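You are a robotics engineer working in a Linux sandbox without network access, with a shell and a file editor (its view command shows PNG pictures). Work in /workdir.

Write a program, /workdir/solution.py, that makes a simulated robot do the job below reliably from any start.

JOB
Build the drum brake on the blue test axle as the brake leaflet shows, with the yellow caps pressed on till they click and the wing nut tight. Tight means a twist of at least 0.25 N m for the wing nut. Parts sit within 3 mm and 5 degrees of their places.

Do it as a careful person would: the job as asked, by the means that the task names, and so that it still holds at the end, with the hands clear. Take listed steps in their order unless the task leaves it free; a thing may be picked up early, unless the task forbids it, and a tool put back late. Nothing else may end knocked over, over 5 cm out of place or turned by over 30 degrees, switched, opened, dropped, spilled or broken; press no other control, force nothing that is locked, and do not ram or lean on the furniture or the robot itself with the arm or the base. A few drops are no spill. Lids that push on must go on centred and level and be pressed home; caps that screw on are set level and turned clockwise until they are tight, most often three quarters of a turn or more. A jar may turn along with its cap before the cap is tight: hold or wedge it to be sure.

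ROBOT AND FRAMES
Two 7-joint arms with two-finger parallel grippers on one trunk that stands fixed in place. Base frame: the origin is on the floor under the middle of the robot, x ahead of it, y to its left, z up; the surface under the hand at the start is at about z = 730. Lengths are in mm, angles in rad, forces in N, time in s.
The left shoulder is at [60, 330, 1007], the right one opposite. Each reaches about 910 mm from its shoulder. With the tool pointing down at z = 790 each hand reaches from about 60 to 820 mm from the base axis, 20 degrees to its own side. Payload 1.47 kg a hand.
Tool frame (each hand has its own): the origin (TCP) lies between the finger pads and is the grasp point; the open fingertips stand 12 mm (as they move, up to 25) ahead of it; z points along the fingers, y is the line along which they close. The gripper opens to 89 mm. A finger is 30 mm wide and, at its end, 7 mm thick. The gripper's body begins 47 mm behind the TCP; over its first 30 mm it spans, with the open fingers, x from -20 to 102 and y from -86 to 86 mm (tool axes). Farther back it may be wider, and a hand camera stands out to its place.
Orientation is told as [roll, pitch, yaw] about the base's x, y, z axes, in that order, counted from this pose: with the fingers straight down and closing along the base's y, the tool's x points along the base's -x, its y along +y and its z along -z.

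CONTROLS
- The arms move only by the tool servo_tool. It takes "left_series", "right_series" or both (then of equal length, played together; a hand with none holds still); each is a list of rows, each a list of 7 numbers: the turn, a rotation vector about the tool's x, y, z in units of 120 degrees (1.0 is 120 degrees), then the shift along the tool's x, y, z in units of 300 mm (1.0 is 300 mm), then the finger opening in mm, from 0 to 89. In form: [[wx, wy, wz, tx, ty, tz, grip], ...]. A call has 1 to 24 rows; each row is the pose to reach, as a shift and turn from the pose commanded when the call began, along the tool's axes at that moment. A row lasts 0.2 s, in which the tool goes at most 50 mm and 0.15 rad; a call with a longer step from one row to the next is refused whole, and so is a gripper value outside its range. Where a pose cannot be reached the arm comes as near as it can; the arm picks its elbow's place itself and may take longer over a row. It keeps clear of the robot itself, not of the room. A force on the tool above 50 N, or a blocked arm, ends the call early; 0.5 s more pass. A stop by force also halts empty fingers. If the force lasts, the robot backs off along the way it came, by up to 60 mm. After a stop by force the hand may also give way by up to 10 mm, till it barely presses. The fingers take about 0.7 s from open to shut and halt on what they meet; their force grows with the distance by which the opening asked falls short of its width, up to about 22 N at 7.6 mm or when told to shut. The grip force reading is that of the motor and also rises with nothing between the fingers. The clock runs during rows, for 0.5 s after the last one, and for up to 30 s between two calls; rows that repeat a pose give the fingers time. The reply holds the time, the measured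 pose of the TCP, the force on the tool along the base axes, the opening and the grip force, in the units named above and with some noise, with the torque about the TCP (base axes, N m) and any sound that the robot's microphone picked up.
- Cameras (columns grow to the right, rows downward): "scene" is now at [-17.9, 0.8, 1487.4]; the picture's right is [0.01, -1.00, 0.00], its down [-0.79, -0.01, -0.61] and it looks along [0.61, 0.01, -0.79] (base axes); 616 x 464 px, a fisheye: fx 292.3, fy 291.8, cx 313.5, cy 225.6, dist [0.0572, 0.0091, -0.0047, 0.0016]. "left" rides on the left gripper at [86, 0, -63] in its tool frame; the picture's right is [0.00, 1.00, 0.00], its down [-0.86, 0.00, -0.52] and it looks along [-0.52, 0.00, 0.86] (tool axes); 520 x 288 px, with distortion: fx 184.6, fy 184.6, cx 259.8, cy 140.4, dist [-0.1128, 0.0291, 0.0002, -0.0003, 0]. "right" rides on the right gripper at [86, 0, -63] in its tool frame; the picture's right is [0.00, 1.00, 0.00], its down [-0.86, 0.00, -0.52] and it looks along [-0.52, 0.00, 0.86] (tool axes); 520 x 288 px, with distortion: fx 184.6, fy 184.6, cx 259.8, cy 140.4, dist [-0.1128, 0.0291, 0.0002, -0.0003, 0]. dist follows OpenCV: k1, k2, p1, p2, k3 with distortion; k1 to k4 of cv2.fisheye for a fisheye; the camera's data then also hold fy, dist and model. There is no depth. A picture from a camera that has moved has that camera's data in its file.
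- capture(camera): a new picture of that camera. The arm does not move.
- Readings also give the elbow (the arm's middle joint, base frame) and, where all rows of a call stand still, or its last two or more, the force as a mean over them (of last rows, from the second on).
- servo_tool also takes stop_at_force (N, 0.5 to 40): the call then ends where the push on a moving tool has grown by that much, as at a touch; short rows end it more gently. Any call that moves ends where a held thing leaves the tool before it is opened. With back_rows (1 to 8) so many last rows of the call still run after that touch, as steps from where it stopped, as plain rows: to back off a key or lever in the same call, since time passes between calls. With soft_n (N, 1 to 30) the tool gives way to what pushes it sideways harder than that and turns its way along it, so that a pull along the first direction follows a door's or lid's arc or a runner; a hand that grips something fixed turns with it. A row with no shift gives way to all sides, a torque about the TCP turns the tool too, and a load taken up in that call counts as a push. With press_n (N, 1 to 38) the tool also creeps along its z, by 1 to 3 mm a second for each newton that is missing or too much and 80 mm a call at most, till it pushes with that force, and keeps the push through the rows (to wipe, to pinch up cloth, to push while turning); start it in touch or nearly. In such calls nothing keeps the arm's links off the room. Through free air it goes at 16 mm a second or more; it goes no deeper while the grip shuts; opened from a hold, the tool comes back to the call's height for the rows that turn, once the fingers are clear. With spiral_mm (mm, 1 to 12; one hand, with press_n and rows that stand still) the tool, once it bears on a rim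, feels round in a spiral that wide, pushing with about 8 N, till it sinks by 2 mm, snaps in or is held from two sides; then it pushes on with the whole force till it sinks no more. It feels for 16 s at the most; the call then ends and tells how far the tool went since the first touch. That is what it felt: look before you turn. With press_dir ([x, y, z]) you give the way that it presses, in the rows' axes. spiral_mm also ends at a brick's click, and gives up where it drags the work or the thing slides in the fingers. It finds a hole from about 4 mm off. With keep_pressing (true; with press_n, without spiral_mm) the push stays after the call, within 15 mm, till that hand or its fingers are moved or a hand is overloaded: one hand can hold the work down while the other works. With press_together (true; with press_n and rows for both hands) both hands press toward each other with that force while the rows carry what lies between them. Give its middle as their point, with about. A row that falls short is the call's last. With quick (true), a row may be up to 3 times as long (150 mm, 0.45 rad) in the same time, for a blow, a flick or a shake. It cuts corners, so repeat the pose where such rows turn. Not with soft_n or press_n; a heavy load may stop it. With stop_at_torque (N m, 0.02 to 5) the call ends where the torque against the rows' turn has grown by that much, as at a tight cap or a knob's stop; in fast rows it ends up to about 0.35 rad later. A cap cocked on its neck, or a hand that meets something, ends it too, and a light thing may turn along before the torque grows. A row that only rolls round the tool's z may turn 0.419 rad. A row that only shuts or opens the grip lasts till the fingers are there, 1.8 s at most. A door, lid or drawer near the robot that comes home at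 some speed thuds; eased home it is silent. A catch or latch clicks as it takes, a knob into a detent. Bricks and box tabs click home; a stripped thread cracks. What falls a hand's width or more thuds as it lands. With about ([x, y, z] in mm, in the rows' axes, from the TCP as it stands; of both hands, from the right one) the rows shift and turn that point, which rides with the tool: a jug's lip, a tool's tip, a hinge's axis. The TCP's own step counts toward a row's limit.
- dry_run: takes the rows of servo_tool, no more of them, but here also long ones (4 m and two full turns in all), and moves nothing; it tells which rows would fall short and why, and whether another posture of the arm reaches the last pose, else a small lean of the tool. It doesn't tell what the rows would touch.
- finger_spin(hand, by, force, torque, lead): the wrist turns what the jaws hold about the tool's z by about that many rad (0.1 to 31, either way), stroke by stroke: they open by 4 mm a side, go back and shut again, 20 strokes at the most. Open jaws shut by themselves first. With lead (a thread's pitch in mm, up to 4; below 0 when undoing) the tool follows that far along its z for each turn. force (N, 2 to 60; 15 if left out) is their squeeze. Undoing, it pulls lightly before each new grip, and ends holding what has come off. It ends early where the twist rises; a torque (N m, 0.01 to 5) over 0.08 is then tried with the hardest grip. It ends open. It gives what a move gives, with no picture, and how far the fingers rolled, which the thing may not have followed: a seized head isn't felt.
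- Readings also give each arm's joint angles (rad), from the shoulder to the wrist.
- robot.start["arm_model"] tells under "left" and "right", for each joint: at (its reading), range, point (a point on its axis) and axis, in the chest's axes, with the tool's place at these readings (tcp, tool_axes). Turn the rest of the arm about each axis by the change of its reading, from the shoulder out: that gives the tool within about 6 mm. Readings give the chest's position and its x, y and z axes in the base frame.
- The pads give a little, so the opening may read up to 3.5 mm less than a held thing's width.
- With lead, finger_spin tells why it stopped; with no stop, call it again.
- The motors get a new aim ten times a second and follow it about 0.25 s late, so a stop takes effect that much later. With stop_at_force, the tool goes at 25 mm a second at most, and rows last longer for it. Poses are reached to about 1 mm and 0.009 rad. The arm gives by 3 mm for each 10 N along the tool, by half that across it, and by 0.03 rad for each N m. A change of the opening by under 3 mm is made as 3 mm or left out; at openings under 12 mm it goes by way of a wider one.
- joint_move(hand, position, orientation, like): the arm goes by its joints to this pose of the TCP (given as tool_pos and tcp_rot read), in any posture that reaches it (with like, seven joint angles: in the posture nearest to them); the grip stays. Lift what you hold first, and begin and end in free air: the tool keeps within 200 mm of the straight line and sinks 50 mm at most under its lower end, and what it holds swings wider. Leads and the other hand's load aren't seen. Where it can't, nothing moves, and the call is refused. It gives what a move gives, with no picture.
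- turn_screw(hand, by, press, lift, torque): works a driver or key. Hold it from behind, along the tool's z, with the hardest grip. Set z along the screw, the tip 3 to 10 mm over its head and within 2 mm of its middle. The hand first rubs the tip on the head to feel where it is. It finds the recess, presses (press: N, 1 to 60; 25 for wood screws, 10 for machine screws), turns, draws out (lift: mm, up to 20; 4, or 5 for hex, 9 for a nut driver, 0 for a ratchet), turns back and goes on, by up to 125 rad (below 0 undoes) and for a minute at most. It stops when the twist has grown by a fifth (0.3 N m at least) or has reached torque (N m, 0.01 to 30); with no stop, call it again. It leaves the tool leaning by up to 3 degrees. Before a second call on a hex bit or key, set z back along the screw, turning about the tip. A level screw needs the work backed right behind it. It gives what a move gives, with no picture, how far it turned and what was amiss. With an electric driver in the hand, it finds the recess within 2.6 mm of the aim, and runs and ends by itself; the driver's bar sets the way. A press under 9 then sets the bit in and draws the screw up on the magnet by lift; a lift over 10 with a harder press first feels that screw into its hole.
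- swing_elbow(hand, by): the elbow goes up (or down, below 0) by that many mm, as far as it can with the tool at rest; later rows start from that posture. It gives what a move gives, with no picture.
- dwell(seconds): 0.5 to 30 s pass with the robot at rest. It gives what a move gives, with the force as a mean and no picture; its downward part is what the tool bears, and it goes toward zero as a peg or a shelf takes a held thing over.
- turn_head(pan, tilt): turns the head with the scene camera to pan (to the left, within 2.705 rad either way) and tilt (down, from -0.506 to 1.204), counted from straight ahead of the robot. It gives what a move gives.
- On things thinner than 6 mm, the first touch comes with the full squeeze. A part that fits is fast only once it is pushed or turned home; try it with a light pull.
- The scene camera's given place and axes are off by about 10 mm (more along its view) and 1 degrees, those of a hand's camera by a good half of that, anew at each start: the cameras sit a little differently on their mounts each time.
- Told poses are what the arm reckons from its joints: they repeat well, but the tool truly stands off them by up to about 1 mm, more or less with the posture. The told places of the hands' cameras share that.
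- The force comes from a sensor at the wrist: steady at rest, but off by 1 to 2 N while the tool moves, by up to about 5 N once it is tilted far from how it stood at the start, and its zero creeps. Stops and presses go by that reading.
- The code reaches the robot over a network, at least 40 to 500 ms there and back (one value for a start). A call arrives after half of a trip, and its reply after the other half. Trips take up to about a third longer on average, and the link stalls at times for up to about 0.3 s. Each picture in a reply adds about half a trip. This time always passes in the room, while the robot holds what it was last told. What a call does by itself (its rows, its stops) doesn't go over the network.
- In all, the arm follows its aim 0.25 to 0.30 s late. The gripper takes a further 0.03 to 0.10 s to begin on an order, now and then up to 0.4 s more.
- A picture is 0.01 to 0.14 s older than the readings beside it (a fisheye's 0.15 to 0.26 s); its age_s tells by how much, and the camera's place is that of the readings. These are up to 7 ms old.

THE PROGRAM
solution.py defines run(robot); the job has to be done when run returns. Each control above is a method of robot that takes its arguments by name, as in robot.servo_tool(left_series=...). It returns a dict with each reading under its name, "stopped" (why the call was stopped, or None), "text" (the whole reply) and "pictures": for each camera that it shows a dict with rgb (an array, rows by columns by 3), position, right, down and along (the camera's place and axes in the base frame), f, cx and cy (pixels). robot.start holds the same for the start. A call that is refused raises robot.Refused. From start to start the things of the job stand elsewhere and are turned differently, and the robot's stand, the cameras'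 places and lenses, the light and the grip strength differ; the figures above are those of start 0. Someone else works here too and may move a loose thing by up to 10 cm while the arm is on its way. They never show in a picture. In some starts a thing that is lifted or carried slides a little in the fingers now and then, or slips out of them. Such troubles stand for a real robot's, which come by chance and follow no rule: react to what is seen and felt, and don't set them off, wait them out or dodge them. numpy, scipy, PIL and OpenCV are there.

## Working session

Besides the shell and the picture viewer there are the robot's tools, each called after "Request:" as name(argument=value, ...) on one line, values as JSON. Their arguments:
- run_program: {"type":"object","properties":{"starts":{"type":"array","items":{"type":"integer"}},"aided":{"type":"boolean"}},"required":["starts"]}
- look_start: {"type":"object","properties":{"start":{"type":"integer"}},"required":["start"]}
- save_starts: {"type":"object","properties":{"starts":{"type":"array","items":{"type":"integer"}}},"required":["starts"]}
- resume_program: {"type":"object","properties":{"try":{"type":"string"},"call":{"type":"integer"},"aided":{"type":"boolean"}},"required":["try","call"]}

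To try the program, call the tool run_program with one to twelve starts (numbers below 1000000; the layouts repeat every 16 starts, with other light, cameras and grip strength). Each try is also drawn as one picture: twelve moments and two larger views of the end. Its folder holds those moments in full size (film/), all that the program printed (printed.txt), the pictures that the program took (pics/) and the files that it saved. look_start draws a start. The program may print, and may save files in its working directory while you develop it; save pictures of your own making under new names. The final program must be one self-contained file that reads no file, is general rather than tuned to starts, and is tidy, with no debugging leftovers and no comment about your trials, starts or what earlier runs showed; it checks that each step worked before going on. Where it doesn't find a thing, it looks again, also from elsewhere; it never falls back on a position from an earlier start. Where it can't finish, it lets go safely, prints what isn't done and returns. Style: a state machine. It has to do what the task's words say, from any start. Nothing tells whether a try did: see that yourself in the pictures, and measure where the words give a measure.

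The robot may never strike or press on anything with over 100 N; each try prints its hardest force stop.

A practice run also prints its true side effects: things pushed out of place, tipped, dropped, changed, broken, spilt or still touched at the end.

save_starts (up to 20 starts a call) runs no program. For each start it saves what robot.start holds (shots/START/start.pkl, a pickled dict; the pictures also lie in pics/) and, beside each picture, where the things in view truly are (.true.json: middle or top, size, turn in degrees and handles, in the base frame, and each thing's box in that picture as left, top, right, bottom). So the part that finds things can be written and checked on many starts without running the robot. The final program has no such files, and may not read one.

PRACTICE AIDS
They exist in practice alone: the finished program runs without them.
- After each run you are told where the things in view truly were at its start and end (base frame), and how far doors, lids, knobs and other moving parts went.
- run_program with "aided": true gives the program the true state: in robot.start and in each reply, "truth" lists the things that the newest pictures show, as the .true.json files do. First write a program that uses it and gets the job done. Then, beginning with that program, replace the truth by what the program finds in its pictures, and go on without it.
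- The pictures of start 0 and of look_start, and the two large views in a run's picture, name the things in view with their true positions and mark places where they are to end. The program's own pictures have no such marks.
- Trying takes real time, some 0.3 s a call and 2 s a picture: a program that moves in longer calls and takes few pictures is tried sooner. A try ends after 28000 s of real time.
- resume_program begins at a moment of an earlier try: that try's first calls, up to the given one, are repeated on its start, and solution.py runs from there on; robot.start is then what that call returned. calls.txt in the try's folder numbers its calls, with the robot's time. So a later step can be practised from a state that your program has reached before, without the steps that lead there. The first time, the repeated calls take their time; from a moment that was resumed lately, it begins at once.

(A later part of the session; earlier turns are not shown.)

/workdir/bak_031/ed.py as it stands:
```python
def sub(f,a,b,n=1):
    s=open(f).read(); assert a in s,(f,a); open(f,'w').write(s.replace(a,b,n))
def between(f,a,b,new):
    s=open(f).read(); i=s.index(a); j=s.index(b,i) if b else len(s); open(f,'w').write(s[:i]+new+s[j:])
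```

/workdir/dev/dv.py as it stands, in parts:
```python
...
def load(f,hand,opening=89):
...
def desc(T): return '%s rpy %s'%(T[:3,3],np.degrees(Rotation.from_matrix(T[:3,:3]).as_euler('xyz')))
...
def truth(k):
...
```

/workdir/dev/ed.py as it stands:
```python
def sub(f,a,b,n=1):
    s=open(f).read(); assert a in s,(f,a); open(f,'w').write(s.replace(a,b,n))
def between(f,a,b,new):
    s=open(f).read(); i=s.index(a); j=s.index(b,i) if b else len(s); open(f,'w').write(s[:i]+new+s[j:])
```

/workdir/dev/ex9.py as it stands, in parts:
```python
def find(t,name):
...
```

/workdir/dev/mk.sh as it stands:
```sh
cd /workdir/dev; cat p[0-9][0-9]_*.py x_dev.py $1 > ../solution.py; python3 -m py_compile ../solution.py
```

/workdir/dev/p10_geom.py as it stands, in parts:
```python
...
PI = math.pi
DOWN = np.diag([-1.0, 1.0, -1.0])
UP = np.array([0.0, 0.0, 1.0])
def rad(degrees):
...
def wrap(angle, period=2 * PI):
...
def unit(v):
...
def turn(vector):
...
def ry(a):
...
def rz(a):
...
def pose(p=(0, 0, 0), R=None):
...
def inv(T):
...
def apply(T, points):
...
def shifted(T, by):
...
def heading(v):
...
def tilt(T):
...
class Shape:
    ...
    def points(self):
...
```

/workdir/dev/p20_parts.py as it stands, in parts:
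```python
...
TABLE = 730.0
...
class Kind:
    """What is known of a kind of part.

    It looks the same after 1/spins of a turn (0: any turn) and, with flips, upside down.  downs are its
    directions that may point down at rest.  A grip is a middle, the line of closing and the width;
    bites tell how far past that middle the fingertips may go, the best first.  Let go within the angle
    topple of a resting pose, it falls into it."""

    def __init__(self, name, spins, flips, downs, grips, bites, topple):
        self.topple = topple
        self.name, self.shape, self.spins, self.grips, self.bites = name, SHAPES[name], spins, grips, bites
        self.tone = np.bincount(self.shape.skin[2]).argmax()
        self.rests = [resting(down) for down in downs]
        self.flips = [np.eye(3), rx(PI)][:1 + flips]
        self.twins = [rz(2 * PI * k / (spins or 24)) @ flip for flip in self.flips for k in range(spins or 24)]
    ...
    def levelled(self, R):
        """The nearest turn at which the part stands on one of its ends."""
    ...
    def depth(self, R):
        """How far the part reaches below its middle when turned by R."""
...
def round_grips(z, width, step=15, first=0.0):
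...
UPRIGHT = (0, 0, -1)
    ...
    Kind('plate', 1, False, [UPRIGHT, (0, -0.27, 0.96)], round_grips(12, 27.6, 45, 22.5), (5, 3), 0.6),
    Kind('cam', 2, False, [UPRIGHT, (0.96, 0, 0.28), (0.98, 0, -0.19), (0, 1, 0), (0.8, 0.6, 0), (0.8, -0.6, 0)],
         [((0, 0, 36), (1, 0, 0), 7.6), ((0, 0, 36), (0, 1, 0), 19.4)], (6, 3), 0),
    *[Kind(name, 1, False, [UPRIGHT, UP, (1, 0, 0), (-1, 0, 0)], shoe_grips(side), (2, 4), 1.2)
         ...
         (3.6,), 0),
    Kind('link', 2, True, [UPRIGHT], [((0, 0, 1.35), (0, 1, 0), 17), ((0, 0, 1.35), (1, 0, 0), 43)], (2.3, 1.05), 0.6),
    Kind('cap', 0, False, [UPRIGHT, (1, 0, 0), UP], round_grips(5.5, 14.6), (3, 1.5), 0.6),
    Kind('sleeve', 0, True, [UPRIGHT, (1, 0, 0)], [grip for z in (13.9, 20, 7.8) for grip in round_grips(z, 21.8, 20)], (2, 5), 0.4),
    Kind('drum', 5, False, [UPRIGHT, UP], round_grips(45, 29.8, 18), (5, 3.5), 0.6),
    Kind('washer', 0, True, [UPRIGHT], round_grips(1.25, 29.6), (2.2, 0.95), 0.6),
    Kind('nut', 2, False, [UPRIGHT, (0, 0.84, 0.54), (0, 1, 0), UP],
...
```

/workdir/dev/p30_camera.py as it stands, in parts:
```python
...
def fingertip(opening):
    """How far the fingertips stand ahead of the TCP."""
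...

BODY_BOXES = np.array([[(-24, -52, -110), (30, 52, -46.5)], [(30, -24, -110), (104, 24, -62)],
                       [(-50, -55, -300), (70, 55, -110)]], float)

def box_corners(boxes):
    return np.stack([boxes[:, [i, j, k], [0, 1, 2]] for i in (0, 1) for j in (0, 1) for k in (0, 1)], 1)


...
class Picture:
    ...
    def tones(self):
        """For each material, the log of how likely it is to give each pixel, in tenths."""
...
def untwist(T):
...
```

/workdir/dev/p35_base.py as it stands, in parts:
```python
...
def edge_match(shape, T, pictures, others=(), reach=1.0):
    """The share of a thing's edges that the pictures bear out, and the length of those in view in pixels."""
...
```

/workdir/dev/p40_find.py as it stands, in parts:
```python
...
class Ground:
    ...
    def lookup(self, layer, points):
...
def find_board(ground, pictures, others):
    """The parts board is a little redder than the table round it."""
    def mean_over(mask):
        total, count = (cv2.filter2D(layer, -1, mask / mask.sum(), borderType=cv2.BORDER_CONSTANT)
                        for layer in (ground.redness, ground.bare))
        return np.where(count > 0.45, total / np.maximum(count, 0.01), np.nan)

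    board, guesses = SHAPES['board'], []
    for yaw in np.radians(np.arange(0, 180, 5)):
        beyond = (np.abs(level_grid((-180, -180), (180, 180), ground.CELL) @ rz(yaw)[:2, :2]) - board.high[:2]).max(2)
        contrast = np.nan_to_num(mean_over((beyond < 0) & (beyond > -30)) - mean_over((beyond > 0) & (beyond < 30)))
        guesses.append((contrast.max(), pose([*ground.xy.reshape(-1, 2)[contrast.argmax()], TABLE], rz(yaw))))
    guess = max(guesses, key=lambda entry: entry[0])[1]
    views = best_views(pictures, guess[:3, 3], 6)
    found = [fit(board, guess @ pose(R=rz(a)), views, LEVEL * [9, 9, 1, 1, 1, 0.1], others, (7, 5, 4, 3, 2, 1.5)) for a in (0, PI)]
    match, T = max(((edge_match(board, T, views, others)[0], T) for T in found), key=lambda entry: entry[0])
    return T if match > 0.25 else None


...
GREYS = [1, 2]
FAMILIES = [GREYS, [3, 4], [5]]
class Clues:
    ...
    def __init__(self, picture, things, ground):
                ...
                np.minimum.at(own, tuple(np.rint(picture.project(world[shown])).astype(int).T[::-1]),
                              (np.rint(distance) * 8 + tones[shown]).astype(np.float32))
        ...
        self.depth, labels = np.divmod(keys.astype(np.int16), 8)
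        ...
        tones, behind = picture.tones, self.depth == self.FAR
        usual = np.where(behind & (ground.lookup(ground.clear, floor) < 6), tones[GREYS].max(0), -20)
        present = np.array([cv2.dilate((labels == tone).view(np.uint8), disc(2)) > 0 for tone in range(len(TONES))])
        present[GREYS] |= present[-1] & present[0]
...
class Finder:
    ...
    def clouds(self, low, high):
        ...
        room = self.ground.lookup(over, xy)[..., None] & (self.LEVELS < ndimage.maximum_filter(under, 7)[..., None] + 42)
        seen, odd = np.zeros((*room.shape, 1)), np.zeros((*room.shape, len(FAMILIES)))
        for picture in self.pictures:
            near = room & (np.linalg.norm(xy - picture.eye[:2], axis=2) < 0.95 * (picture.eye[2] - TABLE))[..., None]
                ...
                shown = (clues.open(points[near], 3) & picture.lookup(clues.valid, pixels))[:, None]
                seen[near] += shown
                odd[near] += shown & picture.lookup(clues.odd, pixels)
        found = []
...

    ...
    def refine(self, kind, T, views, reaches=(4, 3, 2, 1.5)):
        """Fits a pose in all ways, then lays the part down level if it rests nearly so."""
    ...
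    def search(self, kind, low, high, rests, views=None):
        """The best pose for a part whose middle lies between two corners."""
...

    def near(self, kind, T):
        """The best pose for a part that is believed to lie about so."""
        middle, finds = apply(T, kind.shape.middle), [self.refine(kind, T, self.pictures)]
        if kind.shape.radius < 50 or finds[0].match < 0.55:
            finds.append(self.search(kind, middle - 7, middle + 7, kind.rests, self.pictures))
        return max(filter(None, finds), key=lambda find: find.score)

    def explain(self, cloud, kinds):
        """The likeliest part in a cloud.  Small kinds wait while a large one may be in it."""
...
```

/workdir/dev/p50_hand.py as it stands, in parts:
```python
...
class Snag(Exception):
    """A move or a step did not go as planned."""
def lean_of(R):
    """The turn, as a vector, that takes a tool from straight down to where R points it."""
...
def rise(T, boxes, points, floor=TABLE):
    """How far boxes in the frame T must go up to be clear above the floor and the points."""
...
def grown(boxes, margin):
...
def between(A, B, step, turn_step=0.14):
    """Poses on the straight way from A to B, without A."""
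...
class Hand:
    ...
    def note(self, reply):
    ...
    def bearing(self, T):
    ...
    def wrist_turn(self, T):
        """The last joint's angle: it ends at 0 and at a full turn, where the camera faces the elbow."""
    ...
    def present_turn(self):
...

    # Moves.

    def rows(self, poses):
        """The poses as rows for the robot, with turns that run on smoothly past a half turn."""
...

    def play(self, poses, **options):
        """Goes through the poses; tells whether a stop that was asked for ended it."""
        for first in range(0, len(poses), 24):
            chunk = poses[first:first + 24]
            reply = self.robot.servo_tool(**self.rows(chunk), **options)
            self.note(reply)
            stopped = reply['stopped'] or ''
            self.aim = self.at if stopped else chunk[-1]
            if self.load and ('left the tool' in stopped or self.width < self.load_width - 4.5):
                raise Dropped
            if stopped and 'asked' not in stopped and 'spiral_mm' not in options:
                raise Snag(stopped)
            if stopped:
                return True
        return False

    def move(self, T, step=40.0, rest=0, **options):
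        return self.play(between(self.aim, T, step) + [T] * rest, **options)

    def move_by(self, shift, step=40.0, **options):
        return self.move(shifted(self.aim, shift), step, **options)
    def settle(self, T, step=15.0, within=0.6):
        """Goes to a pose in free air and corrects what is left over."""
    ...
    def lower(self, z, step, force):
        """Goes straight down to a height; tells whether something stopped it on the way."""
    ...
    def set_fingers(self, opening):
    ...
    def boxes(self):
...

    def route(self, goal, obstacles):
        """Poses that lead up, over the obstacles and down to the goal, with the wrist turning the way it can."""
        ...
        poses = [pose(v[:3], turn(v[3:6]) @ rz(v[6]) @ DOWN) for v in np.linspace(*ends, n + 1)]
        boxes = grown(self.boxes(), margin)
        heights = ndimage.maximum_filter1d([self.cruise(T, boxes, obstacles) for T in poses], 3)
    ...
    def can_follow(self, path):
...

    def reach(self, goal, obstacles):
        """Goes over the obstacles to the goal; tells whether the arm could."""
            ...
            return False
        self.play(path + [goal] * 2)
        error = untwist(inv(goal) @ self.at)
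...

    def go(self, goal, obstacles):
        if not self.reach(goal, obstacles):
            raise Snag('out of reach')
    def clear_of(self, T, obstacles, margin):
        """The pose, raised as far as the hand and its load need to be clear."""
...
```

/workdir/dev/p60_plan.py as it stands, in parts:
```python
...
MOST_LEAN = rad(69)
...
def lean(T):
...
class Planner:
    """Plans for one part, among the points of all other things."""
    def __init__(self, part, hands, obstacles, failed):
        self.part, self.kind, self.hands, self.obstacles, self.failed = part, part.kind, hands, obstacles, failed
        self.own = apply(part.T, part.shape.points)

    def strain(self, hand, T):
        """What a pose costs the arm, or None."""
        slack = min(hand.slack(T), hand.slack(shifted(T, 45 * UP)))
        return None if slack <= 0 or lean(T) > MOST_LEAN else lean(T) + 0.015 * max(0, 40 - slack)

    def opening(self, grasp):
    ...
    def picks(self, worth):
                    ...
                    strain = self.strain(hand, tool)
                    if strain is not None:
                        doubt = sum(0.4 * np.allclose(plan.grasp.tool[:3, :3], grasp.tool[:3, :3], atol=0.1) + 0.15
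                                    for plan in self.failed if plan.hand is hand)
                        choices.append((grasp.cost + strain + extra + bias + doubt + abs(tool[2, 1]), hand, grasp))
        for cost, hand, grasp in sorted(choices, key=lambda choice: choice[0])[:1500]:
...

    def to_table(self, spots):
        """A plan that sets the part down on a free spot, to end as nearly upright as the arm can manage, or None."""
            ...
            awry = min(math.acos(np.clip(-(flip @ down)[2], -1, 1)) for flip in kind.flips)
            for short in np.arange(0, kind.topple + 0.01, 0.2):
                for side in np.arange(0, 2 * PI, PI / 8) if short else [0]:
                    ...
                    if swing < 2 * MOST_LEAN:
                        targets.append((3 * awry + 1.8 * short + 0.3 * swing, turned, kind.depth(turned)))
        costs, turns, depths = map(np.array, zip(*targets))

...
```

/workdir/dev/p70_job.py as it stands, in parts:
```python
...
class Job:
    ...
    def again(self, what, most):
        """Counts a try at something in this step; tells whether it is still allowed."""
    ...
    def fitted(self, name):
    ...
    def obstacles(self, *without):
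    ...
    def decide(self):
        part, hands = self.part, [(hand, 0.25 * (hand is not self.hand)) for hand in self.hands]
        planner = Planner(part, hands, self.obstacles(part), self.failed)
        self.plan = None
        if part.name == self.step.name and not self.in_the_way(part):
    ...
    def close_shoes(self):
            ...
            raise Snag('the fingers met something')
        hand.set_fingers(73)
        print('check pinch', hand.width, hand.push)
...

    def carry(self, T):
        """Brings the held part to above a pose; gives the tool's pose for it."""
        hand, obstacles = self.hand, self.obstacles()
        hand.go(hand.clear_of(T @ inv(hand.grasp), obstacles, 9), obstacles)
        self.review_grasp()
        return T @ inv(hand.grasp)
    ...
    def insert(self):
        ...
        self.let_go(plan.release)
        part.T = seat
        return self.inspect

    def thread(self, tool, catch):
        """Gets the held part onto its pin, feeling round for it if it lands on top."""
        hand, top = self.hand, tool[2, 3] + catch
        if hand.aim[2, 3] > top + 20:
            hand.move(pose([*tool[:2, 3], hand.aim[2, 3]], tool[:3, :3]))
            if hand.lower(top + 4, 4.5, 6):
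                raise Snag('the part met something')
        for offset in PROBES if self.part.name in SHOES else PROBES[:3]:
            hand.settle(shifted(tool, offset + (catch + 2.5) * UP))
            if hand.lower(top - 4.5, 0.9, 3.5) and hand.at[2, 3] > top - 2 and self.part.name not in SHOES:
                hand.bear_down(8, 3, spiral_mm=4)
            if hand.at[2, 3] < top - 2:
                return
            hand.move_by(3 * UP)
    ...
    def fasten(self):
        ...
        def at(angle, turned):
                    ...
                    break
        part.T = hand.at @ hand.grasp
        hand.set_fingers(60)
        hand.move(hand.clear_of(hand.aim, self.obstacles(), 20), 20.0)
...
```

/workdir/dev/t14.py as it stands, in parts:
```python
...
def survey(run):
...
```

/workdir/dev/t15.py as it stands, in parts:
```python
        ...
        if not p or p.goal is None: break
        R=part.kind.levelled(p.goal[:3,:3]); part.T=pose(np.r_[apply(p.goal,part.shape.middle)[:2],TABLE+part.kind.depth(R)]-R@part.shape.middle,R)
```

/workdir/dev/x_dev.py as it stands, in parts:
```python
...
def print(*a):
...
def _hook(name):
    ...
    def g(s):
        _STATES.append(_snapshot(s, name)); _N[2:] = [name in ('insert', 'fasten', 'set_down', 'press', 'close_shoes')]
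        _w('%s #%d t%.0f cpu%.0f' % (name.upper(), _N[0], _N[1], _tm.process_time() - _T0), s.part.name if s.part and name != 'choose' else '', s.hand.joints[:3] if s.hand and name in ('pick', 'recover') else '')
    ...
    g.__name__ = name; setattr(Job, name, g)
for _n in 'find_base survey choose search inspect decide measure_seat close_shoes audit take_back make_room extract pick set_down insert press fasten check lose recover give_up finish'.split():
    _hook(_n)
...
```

```bash
cd /workdir/dev; cat > e3.py <<'EOF'
from ed import *
f='p40_find.py'
sub(f,'''    match, T = max(((edge_match(board, T, views, others)[0], T) for T in found), key=lambda entry: entry[0])
''','''    found += [T @ pose(R=rz(PI)) for T in found]
    match, T = max(((edge_match(board, T, views, others)[0], T) for T in found), key=lambda entry: entry[0])
''')
between(f,'    def near(self','    def explain','''    def near(self, kind, T):
        """The best pose for a part that is believed to lie about so."""
        middle, finds = apply(T, kind.shape.middle), [self.refine(kind, T, self.pictures)]
        if kind.shape.radius < 50 or finds[0].match < 0.55:
            finds += [self.search(kind, middle - 7, middle + 7, [rest], self.pictures) for rest in kind.rests]
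        return max(filter(None, finds), key=lambda find: max(find.score, 0) * find.match)

''')
sub(f,'''        usual = np.where(behind & (ground.lookup(ground.clear, floor) < 6), tones[GREYS].max(0), -20)
''','''        self.murky = behind & (ground.lookup(ground.clear, floor) < 6)
        usual = np.where(self.murky, tones[GREYS].max(0), -20)
''')
sub(f,'''        seen, odd = np.zeros((*room.shape, 1)), np.zeros((*room.shape, len(FAMILIES)))
''','''        seen, odd = np.zeros((2, *room.shape, len(FAMILIES)))
''')
sub(f,'''                seen[near] += shown
''','''                seen[near] += shown & ~np.outer(picture.lookup(clues.murky, pixels), [family is GREYS for family in FAMILIES])
''')
f='p20_parts.py'
sub(f,'''    Kind('cam', 2, False, [UPRIGHT, (0.96, 0, 0.28), (0.98, 0, -0.19), (0, 1, 0), (0.8, 0.6, 0), (0.8, -0.6, 0)],
         [((0, 0, 36), (1, 0, 0), 7.6), ((0, 0, 36), (0, 1, 0), 19.4)], (6, 3), 0),''',
'''    Kind('cam', 2, False, [UPRIGHT, (0.95, 0, 0.3), (0, 1, 0)],
         [((0, 0, 36), (1, 0, 0), 7.6), ((0, 0, 36), (0, 1, 0), 19.4), ((0, 0, 29), (0, 1, 0), 19.4)], (6, 3), 0),''')
sub(f,"(1, 0, 0), 43)], (2.3, 1.05), 0.6)","(1, 0, 0), 43)], (3.6, 2.3, 1.05), 0.6)")
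sub(f,"round_grips(1.25, 29.6), (2.2, 0.95), 0.6)","round_grips(1.25, 29.6), (3.6, 2.2, 0.95), 0.6)")
sub(f,"round_grips(5.5, 14.6), (3, 1.5), 0.6)","round_grips(5.5, 14.6), (3, 1.5), 0.45)")
sub(f,'''Let go within the angle
    topple of a resting pose, it falls into it."""''','''Let go within the angle
    topple of upright, it falls onto its foot."""''')
f='p30_camera.py'
between(f,'BODY_BOXES =','def box_corners','''BODY_BOXES = np.array([[(-24, -52, -77), (30, 52, -46.5)], [(30, -24, -110), (104, 24, -62)],
                       [(-54, -55, -150), (70, 55, -77)], [(-85, -85, -300), (85, 85, -150)],
                       [(-121, -121, -300), (121, 121, -235)]], float)


''')
f='p60_plan.py'
sub(f,"for short in np.arange(0, kind.topple + 0.01, 0.2):","for short in np.arange(0, kind.topple * (awry < 0.1) + 0.01, 0.2):")
sub(f,"targets.append((3 * awry + 1.8 * short + 0.3 * swing, turned, kind.depth(turned)))","targets.append((3 * awry + 1.8 * short + 0.3 * swing, turned, kind.depth(turned), awry > 0.7))")
sub(f,"costs, turns, depths = map(np.array, zip(*targets))","costs, turns, depths, lying = map(np.array, zip(*targets))")
sub(f,'''                        if strain is not None:
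                            turning = abs(hand.wrist_turn(tool) - wrist)
                            choices.append((prices[k] - prices.min() + extra + strain + 0.15 * turning, goal, falls[k]))
''','''                        if strain is not None:
                            strain += 0.15 * abs(hand.wrist_turn(tool) - wrist) + lying[k] * self.follow_up(goal)
                            choices.append((prices[k] - prices.min() + extra + strain, goal, falls[k]))
''')
sub(f,'''    def to_table(self, spots):''','''    def follow_up(self, goal):
        """What it will cost to take a lying part from the side of its top, as the hand must to stand it up."""
        tools = [pose(apply(goal, self.kind.shape.middle) + 20 * UP, rz(heading(goal[:3, :3] @ flip[:, 2])) @ ry(rad(58)) @ DOWN)
                 for flip in self.kind.flips]
        strains = [(self.strain(hand, tool), tool) for tool in tools for hand, _ in self.hands]
        return min((strain - 1 for strain, tool in strains
                    if strain is not None and rise(tool, grown(BODY_BOXES, 8), self.tall, TABLE - 99) <= 0), default=2.5)

    def to_table(self, spots):''')
sub(f,'''        self.own = apply(part.T, part.shape.points)
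''','''        self.own = apply(part.T, part.shape.points)
        self.tall = obstacles[obstacles[:, 2] > TABLE + 20][::7]
''')
sub(f,"strain += 0.15 * abs(hand.wrist_turn(tool) - wrist) + lying[k] * self.follow_up(goal)","strain += 0.15 * abs(hand.wrist_turn(tool) - wrist) + (lying[k] and self.follow_up(goal))")
sub(f,'''        return None if slack <= 0 or lean(T) > MOST_LEAN else lean(T) + 0.015 * max(0, 40 - slack)
''','''        if slack <= 0 or lean(T) > MOST_LEAN or lean(T) > 0.6 and hand.forearm_meets(T, self.tall):
            return None
        return lean(T) + 0.015 * max(0, 40 - slack)
''')
f='p50_hand.py'
sub(f,'''    # Moves.
''','''    def forearm_meets(self, T, points):
        """Whether points stand where the forearm may come down, on its way from the shoulder to a pose."""
        flange = T[:3, 3] - self.FLANGE * T[:3, 2]
        along, aside, _ = ((points - flange) @ rz(heading(self.shoulder - flange))).T
        return bool(((along > 0) & (np.abs(aside) < 110) & (points[:, 2] > flange[2] - 121 + 0.4 * along)).any())

    # Moves.
''')
between(f,'    def play(self','    def move(self','''    def play(self, poses, **options):
        """Goes through the poses; tells whether a stop that was asked for ended it."""
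        while poses:
            chunk, poses = poses[:24], poses[24:]
            reply = self.robot.servo_tool(**self.rows(chunk), **options)
            self.note(reply)
            stopped = reply['stopped'] or ''
            self.aim = self.at if stopped else chunk[-1]
            if self.load and ('left the tool' in stopped or self.width < self.load_width - 4.5):
                raise Dropped
            if 'left the tool' in stopped:
                reached = np.argmin([np.linalg.norm(untwist(inv(self.at) @ T) * [1, 1, 1, 100, 100, 100]) for T in chunk])
                poses = between(self.at, chunk[reached], 10.0) + chunk[reached + 1:] + poses
            elif stopped and 'asked' not in stopped and 'spiral_mm' not in options:
                raise Snag(stopped)
            elif stopped:
                return True
        return False

''')
between(f,'    def route(self',"        boxes = grown(self.boxes(), margin)",'''    def route(self, goal, obstacles, corners=()):
        """Poses that lead up, over the obstacles and down to the goal, with the wrist turning the way it can."""
        start = self.aim
        ends = [np.r_[T[:3, 3], lean_of(T[:3, :3]), self.bearing(T) + wrist]
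                for T, wrist in ((start, self.present_turn()), (goal, self.wrist_turn(goal)))]
        way = ends[1] - ends[0]
        step, margin = (28.0, 9.0) if self.load else (42.0, 14.0)
        track = np.array([start[:2, 3], *corners, goal[:2, 3]])
        lengths = np.r_[0, np.cumsum(np.linalg.norm(np.diff(track, axis=0), axis=1) + 1e-6)]
        n = max(1, math.ceil(math.hypot(lengths[-1], way[2]) / step), math.ceil(np.linalg.norm(way[3:]) / 0.13))
        stages = np.linspace(*ends, n + 1)
        for k in (0, 1):
            stages[:, k] = np.interp(np.linspace(0, lengths[-1], n + 1), lengths, track[:, k])
        poses = [pose(v[:3], turn(v[3:6]) @ rz(v[6]) @ DOWN) for v in stages]
''')
between(f,'    def reach(self',"        self.play(path + [goal] * 2)",'''    def reach(self, goal, obstacles, corners=()):
        """Goes over the obstacles to the goal, by way of the corners if it can; tells whether it got there."""
        path = self.route(goal, obstacles, corners)
        if not self.can_follow(path):
            if len(corners):
                return self.reach(goal, obstacles)
            self.refused.append(goal)
            return False
''')
sub(f,'''    def go(self, goal, obstacles):
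        if not self.reach(goal, obstacles):''','''    def go(self, goal, obstacles, corners=()):
        if not self.reach(goal, obstacles, corners):''')
f='p70_job.py'
sub(f,'''        hand.go(hand.clear_of(T @ inv(hand.grasp), obstacles, 9), obstacles)
''','''        hand.go(hand.clear_of(T @ inv(hand.grasp), obstacles, 9), obstacles, self.way_round(apply(T, hand.load.shape.middle)))
''')
sub(f,'''    def carry(self, T):''','''    def way_round(self, goal):
        """Corners of a way that keeps a small part from passing over the open brake more than it must."""
        hand, centre = self.hand, self.axle[:2, 3]
        if len(self.done) < 4 or hand.load.shape.radius > 30:
            return []
        radius = 82 + hand.load.shape.radius
        ends = apply(hand.at @ hand.grasp, hand.load.shape.middle)[:2] - centre, goal[:2] - centre
        first, last = map(heading, ends)
        spans = np.linalg.norm(ends, axis=1)
        if spans.max() < radius:
            return []
        if spans[0] < 12:
            first = last = self.way_in(last)
        if spans[1] < 12:
            last = self.way_in(first)
        sweep, tangents = wrap(last - first), np.arccos(radius / np.maximum(spans, radius))
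        angles = [first] * int(spans[0] < radius) + [first + np.sign(sweep) * a for a in np.arange(tangents[0], abs(sweep) - tangents[1], 0.4)]
        return [centre + radius * rz(a)[:2, 0] for a in angles + [last] * int(spans[1] < radius)]

    def way_in(self, bearing):
        """The bearing nearest to this one on which to pass between the rim and the axle: along a spoke, once the drum is on."""
        drum = self.fitted('drum')
        return bearing + wrap(heading(drum.T[:, 1]) - bearing, rad(72)) if drum else bearing

    def carry(self, T):''')
sub(f,"hand.set_fingers(73)","hand.set_fingers(75.2)")
sub(f,'''        part.T = seat
        return self.inspect
''','''        part.T = seat
        return self.tamp if part.name == 'spring' else self.inspect

    def tamp(self):
        """Pushes the spring down its posts with the fingertips."""
        hand, middle = self.hand, self.part.middle
        hand.opening = 36.0
        tool = pose(middle + 7 * unit((self.axle[:3, 3] - middle) * [1, 1, 0]) + (4.7 + fingertip(36)) * UP, hand.aim[:3, :3])
        hand.settle(shifted(tool, 14 * UP), within=1.2)
        for force in (4, 10):
            if not hand.lower(tool[2, 3] - 2, 1.3, force) or hand.at[2, 3] < tool[2, 3] + 2:
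                break
        print('check tamp', hand.at[2, 3] - tool[2, 3], hand.push)
        hand.move(hand.clear_of(hand.aim, self.obstacles(), 15), 15.0)
        return self.inspect
''')
sub(f,'''        part.T = hand.at @ hand.grasp
        hand.set_fingers(60)''','''        part.T = hand.at @ pose(R=rz(-rad(27))) @ hand.grasp
        hand.set_fingers(60)''')
sub(f,'''        planner = Planner(part, hands, self.obstacles(part), self.failed)
''','''        if not self.again('decide', 30):
            return self.give_up
        planner = Planner(part, hands, self.obstacles(part), self.failed)
''')
sub('x_dev.py',"insert press fasten check","insert tamp press fasten check")
sub('x_dev.py',"('insert', 'fasten',","('insert', 'tamp', 'fasten',")
EOF
python3 e3.py; sh mk.sh; timeout 200 python3 t15.py 031_start264;  timeout 200 python3 t15.py 031_start262
```

```text
[ 463.13 -277.45  746.97] rpy [-160.07   69.   -178.19] right cost 7.61 w 19.4 open 33.4 fall 0.0 lean 8 -> [ 462.25 -266.83  746.81] rpy [-180.     72.47  132.97] tilt 108 lean 5 2.9s
[ 476.49 -282.11  773.8 ] rpy [-180.     -0.    132.97] right cost 9.68 w 19.4 open 33.4 fall 1.2 lean 56 -> [ 462.25 -266.83  746.81] rpy [-180.     72.47  132.97] tilt 108 lean 16 1.8s
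[ 476.49 -282.11  773.8 ] rpy [-180.     -0.    132.97] right cost 9.68 w 19.4 open 33.4 fall 1.2 lean 56 -> [ 462.25 -266.83  746.81] rpy [-180.     72.47  132.97] tilt 108 lean 16 1.6s
[ 476.49 -282.11  773.8 ] rpy [-180.     -0.    132.97] right cost 9.68 w 19.4 open 33.4 fall 1.2 lean 56 -> [ 462.25 -266.83  746.81] rpy [-180.     72.47  132.97] tilt 108 lean 16 1.6s
[381.03  19.32 737.42] rpy [158.01  88.92 100.61] right cost 4.09 w 14.6 open 23.6 fall 0.5 lean 57 -> [381.54  14.5  732.83] rpy [ -0.    22.92 -27.13] tilt 23 lean 11 3.1s
[383.61  13.43 730.  ] rpy [ -0.     0.   -27.13] right cost 0.01 w 14.6 open 28.6 fall 0.0 lean 0 -> seat 2.5s
```

```bash
cd /workdir/dev; timeout 570 python3 t14.py 020_start130 020_start135 031_start257 031_start259 031_start264
```

```text
020_start130 30 cpu 58 rss 660 foreign 11138 [] []
020_start135 30 cpu 68 rss 660 foreign 11095 ['cap 147', 'sleeve 5', 'nut MISSING'] [[816.0, -287.0, 743.0], [785.0, 266.0, 744.0], [781.0, -164.0, 748.0]]
031_start257 32 cpu 57 rss 660 foreign 7324 [] [[656.0, 130.0, 765.0]]
031_start259 32 cpu 55 rss 660 foreign 7027 [] []
031_start264 32 cpu 81 rss 660 foreign 7215 [] []
```

```bash
cd /workdir/dev; python3 - <<'EOF'
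from ed import *
sub('t15.py',"R=part.kind.levelled(p.goal[:3,:3]);","R=part.kind.levelled(p.goal[:3,:3]) if tilt(p.goal)<0.7 else p.goal[:3,:3];")
EOF
timeout 200 python3 t15.py 031_start264; python3 - <<'EOF'
from dv import *
for n,T,t in truth(7): print(n,t['centre'])
import t14
j=t14.survey('020_start135')
for p in j.parts: print(p.name,None if p.T is None else desc(p.T))
EOF
ls /workdir/shots/7/pics
```

```text
[ 463.13 -277.45  746.97] rpy [-160.07   69.   -178.19] right cost 7.61 w 19.4 open 33.4 fall 0.0 lean 8 -> [ 462.25 -266.83  746.81] rpy [-180.     72.47  132.97] tilt 108 lean 5 3.4s
[ 462.25 -266.83  746.81] rpy [-180.     72.47  132.97] right cost 8.27 w 19.4 open 25.4 fall 11.3 lean 51 -> seat 0.5s
plate [393.0, 234.0, 749.0]
cam [595.0, -6.0, 752.0]
leading shoe [365.0, -276.0, 741.0]
trailing shoe [372.0, 8.0, 741.0]
spring [467.0, -24.0, 743.0]
spring [451.0, -116.0, 735.0]
link [560.0, -210.0, 749.0]
sleeve [390.0, -362.0, 744.0]
drum [603.0, 227.0, 756.0]
washer [560.0, -147.0, 749.0]
cap [596.0, -236.0, 746.0]
nut [811.0, -285.0, 742.0]
board [560.0, -235.0, 747.0]
020_start135 30 cpu 80 rss 491 foreign 11095 ['cap 147', 'sleeve 5', 'nut MISSING'] [[816.0, -287.0, 743.0], [785.0, 266.0, 744.0], [781.0, -164.0, 748.0]]
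plate [390.77 223.7  729.  ] rpy [ 0.   -0.   82.29]
cam [595.08  -4.59 733.74] rpy [  0.     0.   115.54]
leading shoe [ 337.61 -270.07  729.39] rpy [  0.    -0.   -11.65]
trailing shoe [344.54   0.37 731.69] rpy [   0.      0.   -164.35]
spring [466.14 -23.59 743.94] rpy [ -0.     0.   -10.95]
spring [ 451.82 -116.7   733.64] rpy [-0.    0.   -2.11]
link [ 562.8  -209.17  747.  ] rpy [ 0.   -0.   91.36]
cap [ 742.19 -252.35  730.14] rpy [-0.    0.    0.48]
cap [ 597.13 -235.92  751.  ] rpy [-180.     -0.   -179.79]
sleeve [ 394.85 -362.29  731.92] rpy [ 0.    0.   -0.58]
drum [602.94 227.84 730.14] rpy [-0.    0.   63.97]
washer [ 562.57 -147.83  745.77] rpy [-11.02 -10.76  16.37]
nut None
000_left.json
000_left.png
000_left.true.json
000_right.json
000_right.png
000_right.true.json
000_scene.json
000_scene.png
000_scene.true.json
```

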